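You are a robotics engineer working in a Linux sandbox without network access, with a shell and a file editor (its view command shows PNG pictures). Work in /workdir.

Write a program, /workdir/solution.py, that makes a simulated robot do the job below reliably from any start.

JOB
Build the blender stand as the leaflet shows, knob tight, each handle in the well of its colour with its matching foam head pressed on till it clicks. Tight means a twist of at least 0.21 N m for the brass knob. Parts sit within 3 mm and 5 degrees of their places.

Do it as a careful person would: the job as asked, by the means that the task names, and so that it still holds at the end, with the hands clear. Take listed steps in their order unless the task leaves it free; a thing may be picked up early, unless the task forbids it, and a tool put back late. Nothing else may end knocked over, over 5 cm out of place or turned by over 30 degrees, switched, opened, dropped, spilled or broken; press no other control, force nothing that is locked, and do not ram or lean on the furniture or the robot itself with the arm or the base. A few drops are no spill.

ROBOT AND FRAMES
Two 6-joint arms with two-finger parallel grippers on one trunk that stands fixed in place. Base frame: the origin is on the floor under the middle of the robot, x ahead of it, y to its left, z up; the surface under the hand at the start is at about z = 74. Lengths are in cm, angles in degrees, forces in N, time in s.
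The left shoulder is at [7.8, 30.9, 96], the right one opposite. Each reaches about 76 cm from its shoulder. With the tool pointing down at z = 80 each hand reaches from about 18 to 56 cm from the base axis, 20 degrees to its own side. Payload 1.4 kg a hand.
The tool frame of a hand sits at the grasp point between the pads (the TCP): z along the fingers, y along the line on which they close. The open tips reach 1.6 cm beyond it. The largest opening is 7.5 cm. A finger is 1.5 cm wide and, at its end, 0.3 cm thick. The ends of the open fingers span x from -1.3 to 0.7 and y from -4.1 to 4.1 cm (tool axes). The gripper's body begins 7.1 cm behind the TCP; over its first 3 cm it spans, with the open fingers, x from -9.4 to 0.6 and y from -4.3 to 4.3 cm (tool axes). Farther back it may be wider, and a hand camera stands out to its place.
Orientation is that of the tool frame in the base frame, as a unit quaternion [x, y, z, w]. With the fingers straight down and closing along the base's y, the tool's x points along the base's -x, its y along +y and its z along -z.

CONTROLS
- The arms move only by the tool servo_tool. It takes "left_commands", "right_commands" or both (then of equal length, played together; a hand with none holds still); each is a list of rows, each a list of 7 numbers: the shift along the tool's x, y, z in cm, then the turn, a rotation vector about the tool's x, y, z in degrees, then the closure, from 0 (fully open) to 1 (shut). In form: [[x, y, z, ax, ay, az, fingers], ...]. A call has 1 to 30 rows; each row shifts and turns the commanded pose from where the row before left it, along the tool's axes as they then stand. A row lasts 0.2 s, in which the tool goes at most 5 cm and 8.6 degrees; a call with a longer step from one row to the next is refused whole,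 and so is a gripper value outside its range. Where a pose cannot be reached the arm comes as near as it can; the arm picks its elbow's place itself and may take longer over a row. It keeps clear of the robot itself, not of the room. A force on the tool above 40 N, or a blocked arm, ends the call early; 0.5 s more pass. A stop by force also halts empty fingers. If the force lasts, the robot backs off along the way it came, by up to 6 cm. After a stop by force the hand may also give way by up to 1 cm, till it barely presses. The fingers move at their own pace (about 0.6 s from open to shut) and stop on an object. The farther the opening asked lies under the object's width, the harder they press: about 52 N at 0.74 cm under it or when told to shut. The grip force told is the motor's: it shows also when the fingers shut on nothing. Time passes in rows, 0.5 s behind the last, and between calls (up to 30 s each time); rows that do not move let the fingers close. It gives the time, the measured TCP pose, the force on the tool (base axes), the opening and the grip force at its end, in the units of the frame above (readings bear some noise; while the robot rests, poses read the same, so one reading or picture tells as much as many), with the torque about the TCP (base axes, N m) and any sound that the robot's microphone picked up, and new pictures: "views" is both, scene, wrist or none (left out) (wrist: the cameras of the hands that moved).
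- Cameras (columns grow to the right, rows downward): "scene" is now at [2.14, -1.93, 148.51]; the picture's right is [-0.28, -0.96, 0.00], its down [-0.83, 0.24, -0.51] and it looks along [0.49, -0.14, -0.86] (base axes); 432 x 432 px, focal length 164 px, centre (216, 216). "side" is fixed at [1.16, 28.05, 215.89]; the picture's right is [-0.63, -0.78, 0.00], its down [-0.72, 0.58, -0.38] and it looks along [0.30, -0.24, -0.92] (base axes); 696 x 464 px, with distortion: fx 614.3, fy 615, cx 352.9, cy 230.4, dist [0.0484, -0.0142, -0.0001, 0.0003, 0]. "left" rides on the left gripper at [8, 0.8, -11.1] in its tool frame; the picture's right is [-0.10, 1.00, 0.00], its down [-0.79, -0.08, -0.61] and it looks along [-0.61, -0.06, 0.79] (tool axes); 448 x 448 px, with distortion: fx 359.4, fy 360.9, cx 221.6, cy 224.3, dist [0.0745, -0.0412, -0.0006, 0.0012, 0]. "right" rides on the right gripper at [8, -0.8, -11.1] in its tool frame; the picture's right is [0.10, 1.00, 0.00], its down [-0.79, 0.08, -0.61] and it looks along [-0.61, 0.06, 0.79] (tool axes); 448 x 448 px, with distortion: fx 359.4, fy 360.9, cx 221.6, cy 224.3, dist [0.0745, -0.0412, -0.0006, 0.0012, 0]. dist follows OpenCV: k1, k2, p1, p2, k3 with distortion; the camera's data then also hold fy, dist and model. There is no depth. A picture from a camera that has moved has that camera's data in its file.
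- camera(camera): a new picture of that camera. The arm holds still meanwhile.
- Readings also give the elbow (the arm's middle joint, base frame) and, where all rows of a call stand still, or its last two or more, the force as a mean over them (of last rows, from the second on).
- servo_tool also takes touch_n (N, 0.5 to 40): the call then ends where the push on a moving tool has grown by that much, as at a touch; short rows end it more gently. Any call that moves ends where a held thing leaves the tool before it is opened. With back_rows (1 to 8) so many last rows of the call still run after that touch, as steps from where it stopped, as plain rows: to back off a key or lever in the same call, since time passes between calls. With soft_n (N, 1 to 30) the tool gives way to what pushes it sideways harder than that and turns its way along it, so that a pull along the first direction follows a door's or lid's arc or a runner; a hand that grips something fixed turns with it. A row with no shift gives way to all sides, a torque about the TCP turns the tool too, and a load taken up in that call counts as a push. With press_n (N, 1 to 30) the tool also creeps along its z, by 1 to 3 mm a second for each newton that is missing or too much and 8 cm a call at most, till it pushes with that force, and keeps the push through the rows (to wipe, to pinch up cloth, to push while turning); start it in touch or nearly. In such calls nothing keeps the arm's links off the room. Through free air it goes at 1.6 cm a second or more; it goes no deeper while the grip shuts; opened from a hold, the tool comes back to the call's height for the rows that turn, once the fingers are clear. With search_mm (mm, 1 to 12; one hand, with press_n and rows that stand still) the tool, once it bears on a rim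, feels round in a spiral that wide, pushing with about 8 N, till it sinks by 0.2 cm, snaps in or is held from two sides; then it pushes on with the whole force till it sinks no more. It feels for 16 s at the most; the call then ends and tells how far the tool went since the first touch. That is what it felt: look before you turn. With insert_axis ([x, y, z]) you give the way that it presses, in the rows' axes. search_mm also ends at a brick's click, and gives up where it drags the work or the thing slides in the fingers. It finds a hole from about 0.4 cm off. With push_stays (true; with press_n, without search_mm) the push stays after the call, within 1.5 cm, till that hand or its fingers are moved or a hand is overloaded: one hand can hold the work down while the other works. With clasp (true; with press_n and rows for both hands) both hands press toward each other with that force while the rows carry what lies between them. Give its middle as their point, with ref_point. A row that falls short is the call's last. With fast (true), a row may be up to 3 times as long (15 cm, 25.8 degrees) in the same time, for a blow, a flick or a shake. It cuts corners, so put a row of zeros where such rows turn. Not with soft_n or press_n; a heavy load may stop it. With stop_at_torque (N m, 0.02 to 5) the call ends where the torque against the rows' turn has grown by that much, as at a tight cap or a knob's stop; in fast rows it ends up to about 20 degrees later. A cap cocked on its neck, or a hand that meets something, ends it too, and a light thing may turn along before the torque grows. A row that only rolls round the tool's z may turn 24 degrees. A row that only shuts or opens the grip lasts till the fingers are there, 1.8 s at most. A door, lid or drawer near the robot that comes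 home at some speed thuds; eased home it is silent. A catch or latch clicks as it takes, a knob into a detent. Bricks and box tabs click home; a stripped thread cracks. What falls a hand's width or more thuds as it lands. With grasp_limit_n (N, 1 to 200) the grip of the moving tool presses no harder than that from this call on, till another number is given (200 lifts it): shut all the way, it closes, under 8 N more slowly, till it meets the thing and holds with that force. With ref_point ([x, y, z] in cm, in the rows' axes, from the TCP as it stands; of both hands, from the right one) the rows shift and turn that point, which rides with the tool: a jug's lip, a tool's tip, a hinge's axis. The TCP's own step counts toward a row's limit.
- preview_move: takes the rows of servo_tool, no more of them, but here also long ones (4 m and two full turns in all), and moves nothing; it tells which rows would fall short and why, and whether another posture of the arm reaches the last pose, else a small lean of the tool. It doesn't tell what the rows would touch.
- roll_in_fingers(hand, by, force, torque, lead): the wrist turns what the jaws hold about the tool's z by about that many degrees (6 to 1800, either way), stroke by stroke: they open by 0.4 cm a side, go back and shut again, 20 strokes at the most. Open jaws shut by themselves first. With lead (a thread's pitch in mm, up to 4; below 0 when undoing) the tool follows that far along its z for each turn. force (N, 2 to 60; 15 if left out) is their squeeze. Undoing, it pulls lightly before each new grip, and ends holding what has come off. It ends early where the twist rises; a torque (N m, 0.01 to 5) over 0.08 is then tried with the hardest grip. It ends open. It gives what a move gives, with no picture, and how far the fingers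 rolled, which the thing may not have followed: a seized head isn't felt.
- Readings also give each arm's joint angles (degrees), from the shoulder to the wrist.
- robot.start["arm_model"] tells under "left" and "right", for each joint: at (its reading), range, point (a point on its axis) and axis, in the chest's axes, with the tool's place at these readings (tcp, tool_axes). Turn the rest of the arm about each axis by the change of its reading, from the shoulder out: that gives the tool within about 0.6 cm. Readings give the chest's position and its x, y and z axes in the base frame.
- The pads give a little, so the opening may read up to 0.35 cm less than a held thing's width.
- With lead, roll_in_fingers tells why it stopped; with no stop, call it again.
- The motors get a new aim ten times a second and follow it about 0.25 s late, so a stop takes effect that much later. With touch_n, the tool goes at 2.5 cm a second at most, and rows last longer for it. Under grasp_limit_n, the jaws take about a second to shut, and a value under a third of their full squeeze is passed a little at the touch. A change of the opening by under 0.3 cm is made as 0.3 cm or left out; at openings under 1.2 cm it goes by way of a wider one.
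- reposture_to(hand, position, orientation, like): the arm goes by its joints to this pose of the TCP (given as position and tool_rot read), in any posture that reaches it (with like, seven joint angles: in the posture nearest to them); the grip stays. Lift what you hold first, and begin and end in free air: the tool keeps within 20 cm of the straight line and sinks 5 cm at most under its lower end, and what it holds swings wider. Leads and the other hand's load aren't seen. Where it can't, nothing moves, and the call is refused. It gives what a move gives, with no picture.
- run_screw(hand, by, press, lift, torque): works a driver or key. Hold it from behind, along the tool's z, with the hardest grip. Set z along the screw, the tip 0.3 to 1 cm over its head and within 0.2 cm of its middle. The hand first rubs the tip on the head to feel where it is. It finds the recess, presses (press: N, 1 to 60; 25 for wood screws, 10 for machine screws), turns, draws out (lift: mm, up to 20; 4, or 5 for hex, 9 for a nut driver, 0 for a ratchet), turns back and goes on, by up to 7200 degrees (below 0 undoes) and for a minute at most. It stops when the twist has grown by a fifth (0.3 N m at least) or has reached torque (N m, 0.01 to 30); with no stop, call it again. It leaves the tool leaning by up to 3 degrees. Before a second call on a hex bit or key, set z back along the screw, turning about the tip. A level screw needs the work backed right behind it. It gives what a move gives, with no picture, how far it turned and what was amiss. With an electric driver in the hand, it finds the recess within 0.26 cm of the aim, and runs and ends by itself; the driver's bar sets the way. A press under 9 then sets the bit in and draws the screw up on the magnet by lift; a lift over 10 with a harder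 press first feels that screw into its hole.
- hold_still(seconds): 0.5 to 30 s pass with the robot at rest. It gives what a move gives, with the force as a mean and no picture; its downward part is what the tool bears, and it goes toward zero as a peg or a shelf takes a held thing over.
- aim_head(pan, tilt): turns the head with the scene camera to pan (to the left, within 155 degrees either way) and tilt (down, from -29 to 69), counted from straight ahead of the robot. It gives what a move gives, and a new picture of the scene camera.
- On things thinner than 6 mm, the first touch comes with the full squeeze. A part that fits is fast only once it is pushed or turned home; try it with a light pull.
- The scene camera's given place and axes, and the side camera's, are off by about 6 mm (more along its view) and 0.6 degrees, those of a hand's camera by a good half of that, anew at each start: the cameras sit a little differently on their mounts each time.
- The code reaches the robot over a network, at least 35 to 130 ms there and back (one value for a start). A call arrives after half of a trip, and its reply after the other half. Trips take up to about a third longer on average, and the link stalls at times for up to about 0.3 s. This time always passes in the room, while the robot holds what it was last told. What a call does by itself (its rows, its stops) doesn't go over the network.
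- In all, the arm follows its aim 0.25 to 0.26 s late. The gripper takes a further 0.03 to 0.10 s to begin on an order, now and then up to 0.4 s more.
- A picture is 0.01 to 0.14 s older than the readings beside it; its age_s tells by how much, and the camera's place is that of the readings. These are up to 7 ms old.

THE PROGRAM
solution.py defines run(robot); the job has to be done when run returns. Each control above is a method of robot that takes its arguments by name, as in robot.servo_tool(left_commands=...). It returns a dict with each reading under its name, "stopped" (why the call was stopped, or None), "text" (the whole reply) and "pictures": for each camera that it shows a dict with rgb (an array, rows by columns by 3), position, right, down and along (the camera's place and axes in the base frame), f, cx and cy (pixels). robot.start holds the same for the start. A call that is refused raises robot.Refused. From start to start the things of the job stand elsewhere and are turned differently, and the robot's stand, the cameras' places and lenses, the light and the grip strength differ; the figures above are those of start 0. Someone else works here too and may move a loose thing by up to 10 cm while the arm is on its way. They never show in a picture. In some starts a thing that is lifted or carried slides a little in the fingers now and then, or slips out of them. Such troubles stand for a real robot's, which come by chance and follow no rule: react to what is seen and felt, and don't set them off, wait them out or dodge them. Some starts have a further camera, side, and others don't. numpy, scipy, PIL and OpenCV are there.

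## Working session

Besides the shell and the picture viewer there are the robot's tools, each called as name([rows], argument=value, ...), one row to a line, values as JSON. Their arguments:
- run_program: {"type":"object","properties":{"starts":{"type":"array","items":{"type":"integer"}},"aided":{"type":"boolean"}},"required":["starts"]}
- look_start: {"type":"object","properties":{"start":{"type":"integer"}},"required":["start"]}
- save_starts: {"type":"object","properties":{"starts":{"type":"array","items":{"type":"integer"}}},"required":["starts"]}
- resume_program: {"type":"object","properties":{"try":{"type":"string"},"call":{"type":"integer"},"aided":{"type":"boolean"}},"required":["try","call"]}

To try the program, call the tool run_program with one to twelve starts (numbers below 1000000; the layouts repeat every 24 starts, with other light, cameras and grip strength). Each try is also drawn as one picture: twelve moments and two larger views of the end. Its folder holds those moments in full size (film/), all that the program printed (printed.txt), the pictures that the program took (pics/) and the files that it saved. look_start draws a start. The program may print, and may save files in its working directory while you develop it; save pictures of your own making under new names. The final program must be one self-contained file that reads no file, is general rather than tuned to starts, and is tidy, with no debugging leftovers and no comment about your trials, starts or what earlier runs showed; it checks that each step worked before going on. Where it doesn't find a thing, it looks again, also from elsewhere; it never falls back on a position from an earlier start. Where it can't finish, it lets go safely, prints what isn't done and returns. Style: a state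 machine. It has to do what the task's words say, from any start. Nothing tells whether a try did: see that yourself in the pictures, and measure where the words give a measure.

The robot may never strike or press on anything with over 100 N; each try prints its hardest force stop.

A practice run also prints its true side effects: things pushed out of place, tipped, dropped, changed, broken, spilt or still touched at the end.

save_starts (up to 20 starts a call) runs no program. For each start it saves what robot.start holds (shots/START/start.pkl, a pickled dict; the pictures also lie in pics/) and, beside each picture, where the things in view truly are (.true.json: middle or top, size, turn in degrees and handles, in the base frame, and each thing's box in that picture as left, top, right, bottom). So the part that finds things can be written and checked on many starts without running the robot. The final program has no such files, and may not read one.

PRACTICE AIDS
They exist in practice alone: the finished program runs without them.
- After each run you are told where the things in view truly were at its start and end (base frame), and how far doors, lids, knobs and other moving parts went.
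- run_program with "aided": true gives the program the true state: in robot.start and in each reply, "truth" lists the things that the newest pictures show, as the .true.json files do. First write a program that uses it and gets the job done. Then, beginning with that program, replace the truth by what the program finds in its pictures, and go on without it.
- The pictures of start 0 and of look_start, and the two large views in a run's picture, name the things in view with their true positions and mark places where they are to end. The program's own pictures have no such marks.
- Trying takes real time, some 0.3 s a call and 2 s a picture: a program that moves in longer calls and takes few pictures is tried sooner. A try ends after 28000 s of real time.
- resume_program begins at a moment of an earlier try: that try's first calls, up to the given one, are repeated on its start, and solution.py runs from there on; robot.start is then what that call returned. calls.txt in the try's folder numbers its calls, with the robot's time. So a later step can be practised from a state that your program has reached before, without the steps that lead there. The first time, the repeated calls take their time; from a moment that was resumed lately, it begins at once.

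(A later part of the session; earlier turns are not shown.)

View /workdir/runs/016_start0/film.png

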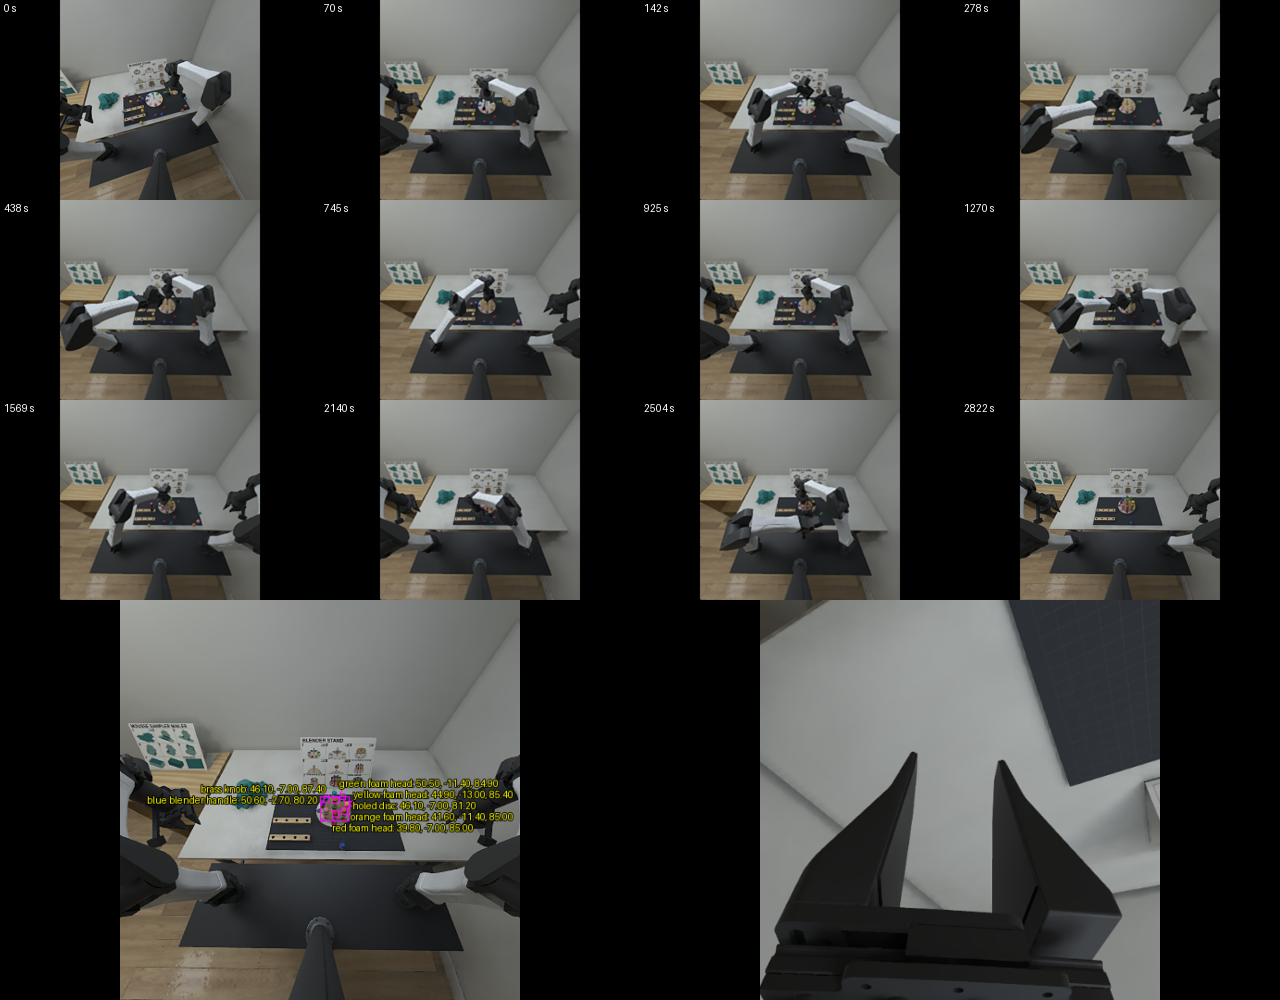

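```bash
cd /workdir && wc -l src/*.py && cat src/a_geom.py src/b_view.py src/c_fit.py
```

```text
   188 src/a_geom.py
   122 src/b_view.py
   179 src/c_fit.py
    31 src/d_hand.py
   179 src/e_parts.py
   159 src/f_bench.py
   202 src/g_find.py
   101 src/g_measure.py
   246 src/h_arm.py
   240 src/i_plan.py
   128 src/j_scout.py
   168 src/j_seat.py
   266 src/k_job.py
  2209 total
"""Builds the blender stand: spacer, disc, sleeve and knob on the post, then the handles, then their foam heads.

Lengths are in cm and angles in degrees. Poses are 4 x 4 matrices in the robot's base frame.
"""
import copy
import itertools
import math
from collections import Counter, namedtuple

import cv2
import numpy as np
from scipy.optimize import least_squares, minimize
from scipy.spatial import ConvexHull
from scipy.spatial.distance import cdist
from scipy.spatial.transform import Rotation

# ---------------------------------------------------------------------------------------------- geometry

X, Y, Z = np.eye(3)


def unit(v):
    v = np.asarray(v, float)
    return v / np.maximum(np.linalg.norm(v, axis=-1, keepdims=True), 1e-12)


def turn(vector):
    """Rotation matrices for rotation vectors in degrees."""
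    v = np.radians(np.asarray(vector, float))
    angle = np.linalg.norm(v, axis=-1)[..., None, None]
    x, y, z = np.moveaxis(unit(v), -1, 0)
    k = np.stack([0 * x, -z, y, z, 0 * x, -x, -y, x, 0 * x], -1).reshape(v.shape[:-1] + (3, 3))
    return np.eye(3) + np.sin(angle) * k + (1 - np.cos(angle)) * (k @ k)


def about(axis, angle):
    return turn(np.asarray(angle, float)[..., None] * axis)


def turn_of(matrix):
    return np.degrees(Rotation.from_matrix(matrix).as_rotvec())


def angle_between(a, b):
    return math.degrees(math.atan2(np.linalg.norm(np.cross(a, b)), np.dot(a, b)))


def swing(a, b):
    """The smallest rotation that takes direction a to direction b."""
    axis = np.cross(a, b)
    if np.linalg.norm(axis) < 1e-9:
        axis = np.cross(a, X if abs(unit(a)[0]) < 0.9 else Y)
    return about(unit(axis), angle_between(a, b))


def pose(position=(0, 0, 0), rotation=np.eye(3)):
    position, rotation = np.asarray(position, float), np.asarray(rotation, float)
    out = np.zeros(np.broadcast_shapes(position.shape[:-1], rotation.shape[:-2]) + (4, 4))
    out[..., :3, :3], out[..., :3, 3], out[..., 3, 3] = rotation, position, 1
    return out


def inverse(t):
    rotation = np.swapaxes(t[..., :3, :3], -1, -2)
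    return pose(-(rotation @ t[..., :3, 3:])[..., 0], rotation)


def apply(t, points):
    return np.asarray(points, float) @ np.swapaxes(t[..., :3, :3], -1, -2) + (
        t[..., None, :3, 3] if t.ndim > 2 else t[:3, 3])


def shifted(t, shift):
    out = np.array(t)
    out[..., :3, 3] += shift
    return out


def nudged(t, step):
    """The pose after a shift and a turn along its own axes."""
    return t @ pose(step[:3], turn(step[3:6]))


def step_to(a, b):
    d = inverse(a) @ b
    return np.r_[d[:3, 3], turn_of(d[:3, :3])]


def heading(v):
    return math.degrees(math.atan2(v[1], v[0]))


def slope_of(place):
    return angle_between(place[:3, 2], Z)


def wrap(angle, period=360.0):
    return (angle + period / 2) % period - period / 2


def from_edge(aside, above):
    """The distance from a block, given the distances from its side and from its top; negative within it."""
    return np.hypot(np.maximum(aside, 0), np.maximum(above, 0)) + np.minimum(np.maximum(aside, above), 0)


def nearest_rotation(matrix):
    u, _, v = np.linalg.svd(matrix)
    return u @ v


DOWN = np.diag([-1.0, 1.0, -1.0])


def attitude(yaw, tilt):
    """Tool orientation: facing toward yaw, the fingers tilted forward from straight down."""
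    return about(Z, yaw) @ about(Y, -np.asarray(tilt, float)) @ DOWN


# ---------------------------------------------------------------------------------------------- kinematics

HANDS = ("left", "right")
SIDE = {"left": 1.0, "right": -1.0}
SHOULDER_OFFSET, UPPER_ARM, FOREARM, WRIST_DROP = 2.0, 26.4, np.array([24.5, 6.0]), 7.4
WRIST_IN_TOOL = np.array([-4.4, 0.0, -16.63])


class Kinematics:
    """One arm. Its six angles are counted alike for both arms: yaw, three pitches, side bend and roll."""

    def __init__(self, hand, model):
        self.root = np.array([6.0, 30.0 * SIDE[hand], 96.0])
        self.sign = np.array([-SIDE[hand], 1, 1, 1, -SIDE[hand], -SIDE[hand]])
        self.limits = np.sort([self.from_reading(end) for end in np.transpose(model["range"])], axis=0)

    def from_reading(self, angles):
        return (np.array(angles, float)[[0, 1, 3, 4, 5, 6]] - [0, 0, 0, 0, 90, 0]) * self.sign

    def chain(self, q):
        """The tool's pose, and a point and the axis of each joint."""
        q = np.asarray(q, float)
        r1 = about(Z, q[..., 0])
        r2 = r1 @ about(Y, q[..., 1])
        r3 = r2 @ about(Y, q[..., 2] - 90)
        r4 = r3 @ about(Y, q[..., 3] - 90)
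        r5 = r4 @ about(X, -q[..., 4])
        r6 = r5 @ about(Z, -q[..., 5]) @ DOWN
        shoulder = self.root + r1 @ (SHOULDER_OFFSET * X)
        elbow = shoulder + r2 @ (UPPER_ARM * Z)
        bend = elbow + r3 @ (FOREARM[0] * X + FOREARM[1] * Z)
        wrist = bend - r4 @ (WRIST_DROP * Z)
        points = np.stack([self.root + 0 * shoulder, shoulder, elbow, bend, wrist, wrist], -2)
        axes = np.stack([r1 @ Z, r1 @ Y, r1 @ Y, r1 @ Y, -r4 @ X, -r5 @ Z], -2)
        return pose(wrist - r6 @ WRIST_IN_TOOL, r6), points, axes

    def forward(self, q):
        return self.chain(q)[0]

    def slopes(self, q, tip=(0, 0, 0)):
        """The tool's pose, and how a point of it shifts and how it turns for a degree of each joint."""
        tool, points, axes = self.chain(q)
        return tool, np.c_[np.radians(np.cross(axes, apply(tool, tip) - points)), axes].T

    def sharpened(self, q, position, rotation):
        """Joint angles from their rounded readings and the rounded pose of the tool."""
        tool, slopes = self.slopes(q)
        weights = np.repeat([10.0, 0.8], 3)
        misses = np.r_[position - tool[:3, 3], turn_of(rotation @ tool[:3, :3].T)] * weights
        return q + np.linalg.lstsq(np.r_[slopes * weights[:, None], np.eye(6)], np.r_[misses, np.zeros(6)], None)[0]

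    def solve(self, tool):
        """Joint angles for tool poses, and how many degrees they keep from the joints' ends."""
        wrist = tool[..., :3, 3] + tool[..., :3, :3] @ WRIST_IN_TOOL - self.root
        yaw = np.degrees(np.arctan2(wrist[..., 1], wrist[..., 0]))
        m = about(Z, -yaw) @ tool[..., :3, :3] @ DOWN
        pitch = np.arctan2(m[..., 0, 2], m[..., 2, 2])
        side = np.degrees(np.arcsin(np.clip(m[..., 1, 2], -1, 1)))
        roll = -np.degrees(np.arctan2(m[..., 1, 0], m[..., 1, 1]))
        out = np.hypot(wrist[..., 0], wrist[..., 1]) + WRIST_DROP * np.sin(pitch) - SHOULDER_OFFSET
        up = wrist[..., 2] + WRIST_DROP * np.cos(pitch)
        forearm = np.linalg.norm(FOREARM)
        cosine = (out ** 2 + up ** 2 - UPPER_ARM ** 2 - forearm ** 2) / (2 * UPPER_ARM * forearm)
        fold = np.arccos(np.clip(cosine, -1, 1))
        lift = np.degrees(np.arctan2(out, up) - np.arctan2(forearm * np.sin(fold), UPPER_ARM + forearm * np.cos(fold)))
        elbow = np.degrees(fold + math.atan2(FOREARM[1], FOREARM[0]))
        q = np.stack([yaw, lift, elbow, np.degrees(pitch) + 180 - lift - elbow, side, roll], -1)
        margin = np.minimum(q - self.limits[0], self.limits[1] - q).min(-1)
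        margin = np.minimum(margin, np.where(abs(cosine) < 1, np.degrees(fold) - 15, -30 * abs(cosine)))
        return q, margin


# ---------------------------------------------------------------------------------------------- pictures

COLOURS = ("teal", "blue", "purple", "pink", "red", "orange", "yellow", "green")  # the wells, counter-clockwise
MATERIALS = {  # hue, its spread, least and most saturation
    "teal": (181, 22, 0.35, 2), "blue": (224, 18, 0.35, 2), "purple": (271, 22, 0.3, 2), "pink": (333, 17, 0.2, 2),
    "red": (361, 11, 0.35, 2), "orange": (23, 10, 0.55, 2), "yellow": (49, 10, 0.5, 2), "green": (118, 26, 0.3, 2),
    "wood": (34, 11, 0.16, 0.56), "brass": (40, 8, 0.47, 2)}


def ramp(value, low, high):
    return np.clip((value - low) / (high - low), 0, 1)


class View:
    """A picture with its camera. The pose has the picture's right, its down and the line of sight as axes."""

    def __init__(self, picture, gain=(1, 1, 1)):
        self.rgb = np.asarray(picture["rgb"], np.float32) * np.asarray(gain, np.float32)
        self.size = np.array(self.rgb.shape[1::-1])
        axes = np.array([picture["right"], picture["down"], picture["along"]], float).T
        self.pose = pose(picture["position"], nearest_rotation(axes))
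        self.focal = np.array([picture["f"], picture.get("fy", picture["f"])], float)
        self.centre = np.array([picture["cx"], picture["cy"]], float)
        self.dist = np.array(picture.get("dist", np.zeros(5)), float)
        hsv = cv2.cvtColor(cv2.GaussianBlur(self.rgb, (0, 0), 0.7), cv2.COLOR_RGB2HSV)
        self.hue, self.saturation, self.value = np.moveaxis(hsv, -1, 0)
        self.masks, self.hands, self.free = {}, [], np.ones(self.rgb.shape[:2], np.float32)

    @property
    def eye(self):
        return self.pose[:3, 3]

    def project(self, points):
        p = (np.asarray(points, float) - self.eye) @ self.pose[:3, :3]
        x, y = np.moveaxis(np.clip(p[..., :2] / np.maximum(p[..., 2:], 0.1), -1.6, 1.6), -1, 0)
        k1, k2, p1, p2, k3 = self.dist
        r = np.minimum(x * x + y * y, 1.5)
        radial = 1 + r * (k1 + r * (k2 + r * k3))
        bent = np.stack([x * radial + 2 * p1 * x * y + p2 * (r + 2 * x * x),
                         y * radial + p1 * (r + 2 * y * y) + 2 * p2 * x * y], -1)
        return bent * self.focal + self.centre

    def rays(self, pixels):
        flat = ((np.asarray(pixels, float) - self.centre) / self.focal).reshape(-1, 1, 2)
        straight = cv2.undistortPoints(flat, np.eye(3), self.dist).reshape(-1, 2)
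        return unit(np.c_[straight, np.ones(len(straight))] @ self.pose[:3, :3].T)

    def on_level(self, pixels, height):
        rays = self.rays(pixels)
        return self.eye + rays * ((height - self.eye[2]) / np.minimum(rays[:, 2], -1e-3))[:, None]

    def shows(self, pixels, border=3):
        return ((pixels >= border) & (pixels <= self.size - 1 - border)).all(-1)

    def mask(self, kind):
        """How much each pixel looks like a material, from 0 to 1."""
        if kind not in self.masks:
            self.masks[kind] = self.likeness(kind).astype(np.float32)
        return self.masks[kind]

    def likeness(self, kind):
        hue, saturation, value = self.hue, self.saturation, self.value
        if kind == "bright":
            return self.rgb.mean(2) / 255
        if kind == "white":
            return np.maximum(ramp(saturation, 0.3, 0.18), ramp(value, 60, 40))
        if kind == "drawing":
            return cv2.GaussianBlur(ramp(saturation * value, 12, 40), (0, 0), 1.5)
        middle, width, least, most = MATERIALS[kind]
        return (ramp(abs(wrap(hue - middle)), width + 3, width - 3) * ramp(saturation, least - 0.06, least + 0.06)
                * ramp(saturation, most + 0.06, most - 0.06) * ramp(saturation * value, 7, 17))

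    def cover(self, shapes, border=4):
        """Notes which pixels are hidden by shapes in front of the camera."""
        free = np.ones_like(self.free)
        for shape, place in shapes:
            for piece, _, pixels in shape.outlines(self, place):
                if (apply(place, piece.middle) - self.eye) @ self.pose[:3, 2] > 2:
                    cv2.fillConvexPoly(free, np.rint(pixels).astype(np.int32), 0)
        self.free = self.free * cv2.erode(free, np.ones((2 * border + 1,) * 2, np.uint8))

    def without(self, shapes):
        """The same picture with some more shapes left out."""
        view = copy.copy(self)
        view.cover(shapes, 2)
        return view


def sample(image, pixels, smooth=cv2.INTER_LINEAR):
    pixels = np.asarray(pixels, np.float32)
    grid = pixels.reshape(-1, pixels.shape[-2], 2)
    out = cv2.remap(image, grid[..., 0], grid[..., 1], smooth, borderMode=cv2.BORDER_CONSTANT)
    return out.reshape(pixels.shape[:-1] + image.shape[2:])


def level_grid(low, high, height, step):
    x, y = np.meshgrid(np.arange(low[0], high[0], step), np.arange(low[1], high[1], step), indexing="ij")
    return np.stack([x, y, 0 * x + height], -1)


TABLE_TOP, MAT_TOP, PLATE_TOP, DISC_TOP = 74.0, 74.8, 76.6, 80.6


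def spot_plate(view, low, high):
    """Rough pose of the base plate within a rectangle, from the ring of its colours, and how well they match."""
    step, reach = 0.4, 20
    grid = level_grid(np.subtract(low, reach * step), np.add(high, reach * step), PLATE_TOP, step)
    pixels = view.project(grid)
    fields = [cv2.GaussianBlur(sample(view.mask(colour), pixels), (0, 0), 1.5) for colour in COLOURS]
    rows, columns = np.array(grid.shape[:2]) - 2 * reach
    best = (0.0, None)
    for yaw in np.arange(0, 360, 4.0):
        score = 0
        for k, field in enumerate(fields):
            i, j = np.rint(about(Z, yaw + 45 * k)[:2, 0] * 7.8 / step).astype(int) + reach
            score = score + field[i:i + rows, j:j + columns]
        i, j = np.unravel_index(score.argmax(), score.shape)
        if score[i, j] > best[0]:
            best = (float(score[i, j]), pose(grid[i + reach, j + reach], about(Z, yaw)))
    return best[1], best[0]


# ---------------------------------------------------------------------------------------------- shapes and fitting

Curve = namedtuple("Curve", "points outward facing kind contrast")
Fit = namedtuple("Fit", "pose share count spread")


class Piece:
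    """A convex solid of one material."""

    def __init__(self, corners, kind=None):
        self.corners, self.kind = np.asarray(corners, float), kind
        self.planes = np.unique(ConvexHull(self.corners).equations.round(4), axis=0)
        self.middle = self.corners.mean(0)
        self.radius = np.linalg.norm(self.corners - self.middle, axis=1).max()

    def distance(self, points):
        """About how far points lie outside it; never more than they do."""
        return (points @ self.planes[:, :3].T + self.planes[:, 3]).max(-1)

    def crossed(self, eye, points, grow=0.0):
        """Whether the lines from the eye to the points pass through it."""
        out = np.zeros(len(points), bool)
        near = np.linalg.norm(np.cross(unit(points - eye), self.middle - eye), axis=1) < self.radius + 2 * abs(grow)
        if near.any():
            start = self.planes[:, :3] @ eye + self.planes[:, 3] - grow
            slope = (points[near] - eye) @ self.planes[:, :3].T
            share = -start / np.where(abs(slope) < 1e-9, 1e-9, slope)
            out[near] = np.where(slope < 0, share, 0).max(1) < np.minimum(np.where(slope >= 0, share, 1).min(1), 1)
        return out


def ring(radius, height, count=32, centre=(0, 0)):
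    angles = np.arange(count) * 2 * np.pi / count
    return np.c_[centre[0] + radius * np.cos(angles), centre[1] + radius * np.sin(angles), np.full(count, height)]


def lathed(profile, kind=None, count=32):
    return Piece(np.vstack([ring(radius, height, count) for radius, height in profile]), kind)


def block(low, high, kind=None):
    return Piece([[x, y, z] for x in (low[0], high[0]) for y in (low[1], high[1]) for z in (low[2], high[2])], kind)


def circle(radius, height, kind, count, centre=(0, 0), hole=False, contrast=0.9, facing=1):
    outward = ring(-1.0 if hole else 1.0, 0.0, count)
    return Curve(ring(radius, height, count, centre), outward, facing * Z, kind, contrast)


class Shape:
    """A thing in its own frame, z up from its foot: convex pieces, and edges that lie on its flat faces."""

    def __init__(self, pieces=(), curves=(), sheen=0.0):
        self.pieces, self.curves, self.sheen = list(pieces), list(curves), sheen

    def __add__(self, other):
        return Shape(self.pieces + other.pieces, self.curves + other.curves)

    def placed(self, place):
        rotation = place[:3, :3]
        return Shape([Piece(apply(place, piece.corners), piece.kind) for piece in self.pieces],
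                     [curve._replace(points=apply(place, curve.points), outward=curve.outward @ rotation.T,
                                     facing=rotation @ curve.facing) for curve in self.curves])

    def hides(self, place, eye, points, grow):
        back = inverse(place)
        eye, points = apply(back, eye), apply(back, points)
        return np.any([piece.crossed(eye, points, grow) for piece in self.pieces] + [np.zeros(len(points), bool)], 0)

    def outlines(self, view, place):
        """For each piece its outline in a picture: the corners on it and their pixels."""
        for piece in self.pieces:
            pixels = view.project(apply(place, piece.corners))
            order = cv2.convexHull(pixels.astype(np.float32), returnPoints=False)[:, 0]
            yield piece, piece.corners[order], pixels[order]

    def marks(self, view, place, hiders=(), gap=4.0):
        """Points on the edges that a picture should show: place, outward direction, material and contrast."""
        eye = apply(inverse(place), view.eye)
        groups = []
        for piece, corners, pixels in self.outlines(view, place):
            sides = np.roll(pixels, -1, 0) - pixels
            ends = np.cumsum(np.linalg.norm(sides, axis=1))
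            if piece.kind is None or ends[-1] < 4 * gap:
                continue
            spots = np.linspace(0, ends[-1], min(int(ends[-1] / gap), 120), endpoint=False) + 0.01
            i = np.searchsorted(ends, spots)
            share = 1 - (ends[i] - spots) / np.linalg.norm(sides[i], axis=1)
            along = (np.roll(corners, -1, 0) - corners)[i]
            points = corners[i] + along * share[:, None]
            outward = unit(np.cross(along, points - eye))
            outward *= np.sign(((points - piece.middle) * outward).sum(1))[:, None]
            beyond = eye + (points + 0.06 * outward - eye) * 2
            keep = np.ones(len(points), bool)
            for other in self.pieces:
                if other is not piece:
                    keep &= ~other.crossed(eye, beyond if other.kind == piece.kind else points, -0.01)
            groups.append((points[keep], outward[keep], piece.kind, 0.0 if piece.kind == "white" else 0.9))
        for curve in self.curves:
            sight = unit(eye - curve.points)
            keep = (sight @ curve.facing > 0.15) & ~self.hides(pose(), eye, curve.points + 0.03 * curve.facing, 0)
            outward = unit(np.cross(np.cross(curve.facing, curve.outward), sight))
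            outward *= np.sign((outward * curve.outward).sum(1))[:, None]
            groups.append((curve.points[keep], outward[keep], curve.kind, curve.contrast))
        for points, outward, kind, contrast in groups:
            world = apply(place, points)
            keep = view.shows(view.project(world))
            for shape, where in hiders:
                keep[keep] = ~shape.hides(where, view.eye, world[keep], 0.12)
            if keep.any():
                yield points[keep], outward[keep], kind, contrast


def find_edges(view, pixels, normals, kind, contrast, span, sheen=0.0):
    """Along each normal, the offset of the likeliest edge of a material, and whether there is one.

    A glossy flank mirrors what is round it, so its own colour may begin as many pixels within as sheen says.
    """
    steps = np.arange(-span - 2.5, span + 2.6, 0.5)
    line = pixels[:, None] + normals[:, None] * steps[:, None]
    colour = sample(view.rgb, line, cv2.INTER_CUBIC)
    likeness = sample(view.mask(kind), line)
    change = np.linalg.norm(colour[:, 4:] + colour[:, 3:-1] - colour[:, 1:-3] - colour[:, :-4], axis=2) / 2
    before, strength, after = change[:, 1:-3], change[:, 2:-2], change[:, 3:-1]
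    inside, outside, offsets = likeness[:, :-8], likeness[:, 8:], steps[4:-4]
    for share in (0.25, 0.5, 0.75, 1.0) if sheen else ():
        deeper = sample(view.mask(kind), line[:, :-8] - normals[:, None] * share * sheen)
        inside = np.maximum(inside, deeper * (1 - 0.3 * share))
    match = ramp(inside - outside, 0, 0.1) if kind == "bright" else inside * (1 - contrast * outside)
    match = np.maximum(match, 0.3 * (sheen > 0))
    score = (np.sqrt(np.minimum(strength, 60)) * match * (strength >= before) * (strength >= after)
             * np.exp(-0.5 * (offsets / span) ** 2))
    at = np.arange(len(pixels)), score.argmax(1)
    bend = np.minimum(before[at] - 2 * strength[at] + after[at], -1e-6)
    offset = offsets[at[1]] + np.clip(0.25 * (before[at] - after[at]) / bend, -0.3, 0.3)
    return offset, (score[at] > 0) & (match[at] > 0.25) & (strength[at] > 7)


def fit(sights, shape, start, pivot, sigma, spans=(7, 4, 2.5, 2), slack=0.05):
    """Moves a shape from its start pose till its edges lie on those in the pictures.

    Each sight is a view with the things that may hide the shape in it; each picture may be off by slack pixels.
    The shape shifts and turns along the pivot's axes, and sigma says how far it is expected to. The result tells
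    what share of its edges was found, and the covariance of the step.
    """
    sigma, local = np.r_[sigma, np.repeat(np.ones(len(sights)) * slack, 2)], inverse(pivot) @ start
    x = np.zeros(len(sigma))
    for span in spans:
        place, found, expected = nudged(pivot, x) @ local, [], 0
        for k, (view, hiders) in enumerate(sights):
            groups = [(np.zeros((0, 3)), np.zeros((0, 2)), np.zeros((0, 2)))]
            for points, outward, kind, contrast in shape.marks(view, place, hiders):
                pixels = view.project(apply(place, points))
                normals = unit(view.project(apply(place, points + 0.01 * outward)) - pixels)
                pixels = pixels + x[6 + 2 * k:8 + 2 * k]
                sheen = shape.sheen * view.focal[0] / np.linalg.norm(place[:3, 3] - view.eye)
                offset, ok = find_edges(view, pixels, normals, kind, contrast, span, sheen)
                expected += len(points)
                groups.append((points[ok], normals[ok], (pixels + normals * offset[:, None])[ok]))
            found.append((view, *map(np.vstack, zip(*groups))))
        if sum(len(points) for _, points, _, _ in found) < 6:
            return Fit(start, 0.0, 0, np.diag(sigma[:6] ** 2))

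        def misses(x):
            moved = nudged(pivot, x) @ local
            return np.concatenate([((view.project(apply(moved, points)) + shift - edges) * normals).sum(1)
                                   for (view, points, normals, edges), shift in zip(found, x[6:].reshape(-1, 2))])

        for scale in (0.6, 0.4, 0.25, 0.2):
            error = misses(x)
            slope = np.array([(misses(x + 1e-3 * e) - error) / 1e-3 for e in np.eye(len(x))]).T
            weight = 1.5 / (1 + (error / (scale * span + 0.1)) ** 2)
            info = slope.T @ (slope * weight[:, None]) + np.diag(sigma ** -2)
            x = x - np.linalg.solve(info, slope.T @ (weight * error) + x / sigma ** 2)
        error = misses(x)
    count = int((abs(error) < 1.1).sum())
    return Fit(nudged(pivot, x) @ local, count / expected, count, np.linalg.inv(info)[:6, :6])
```

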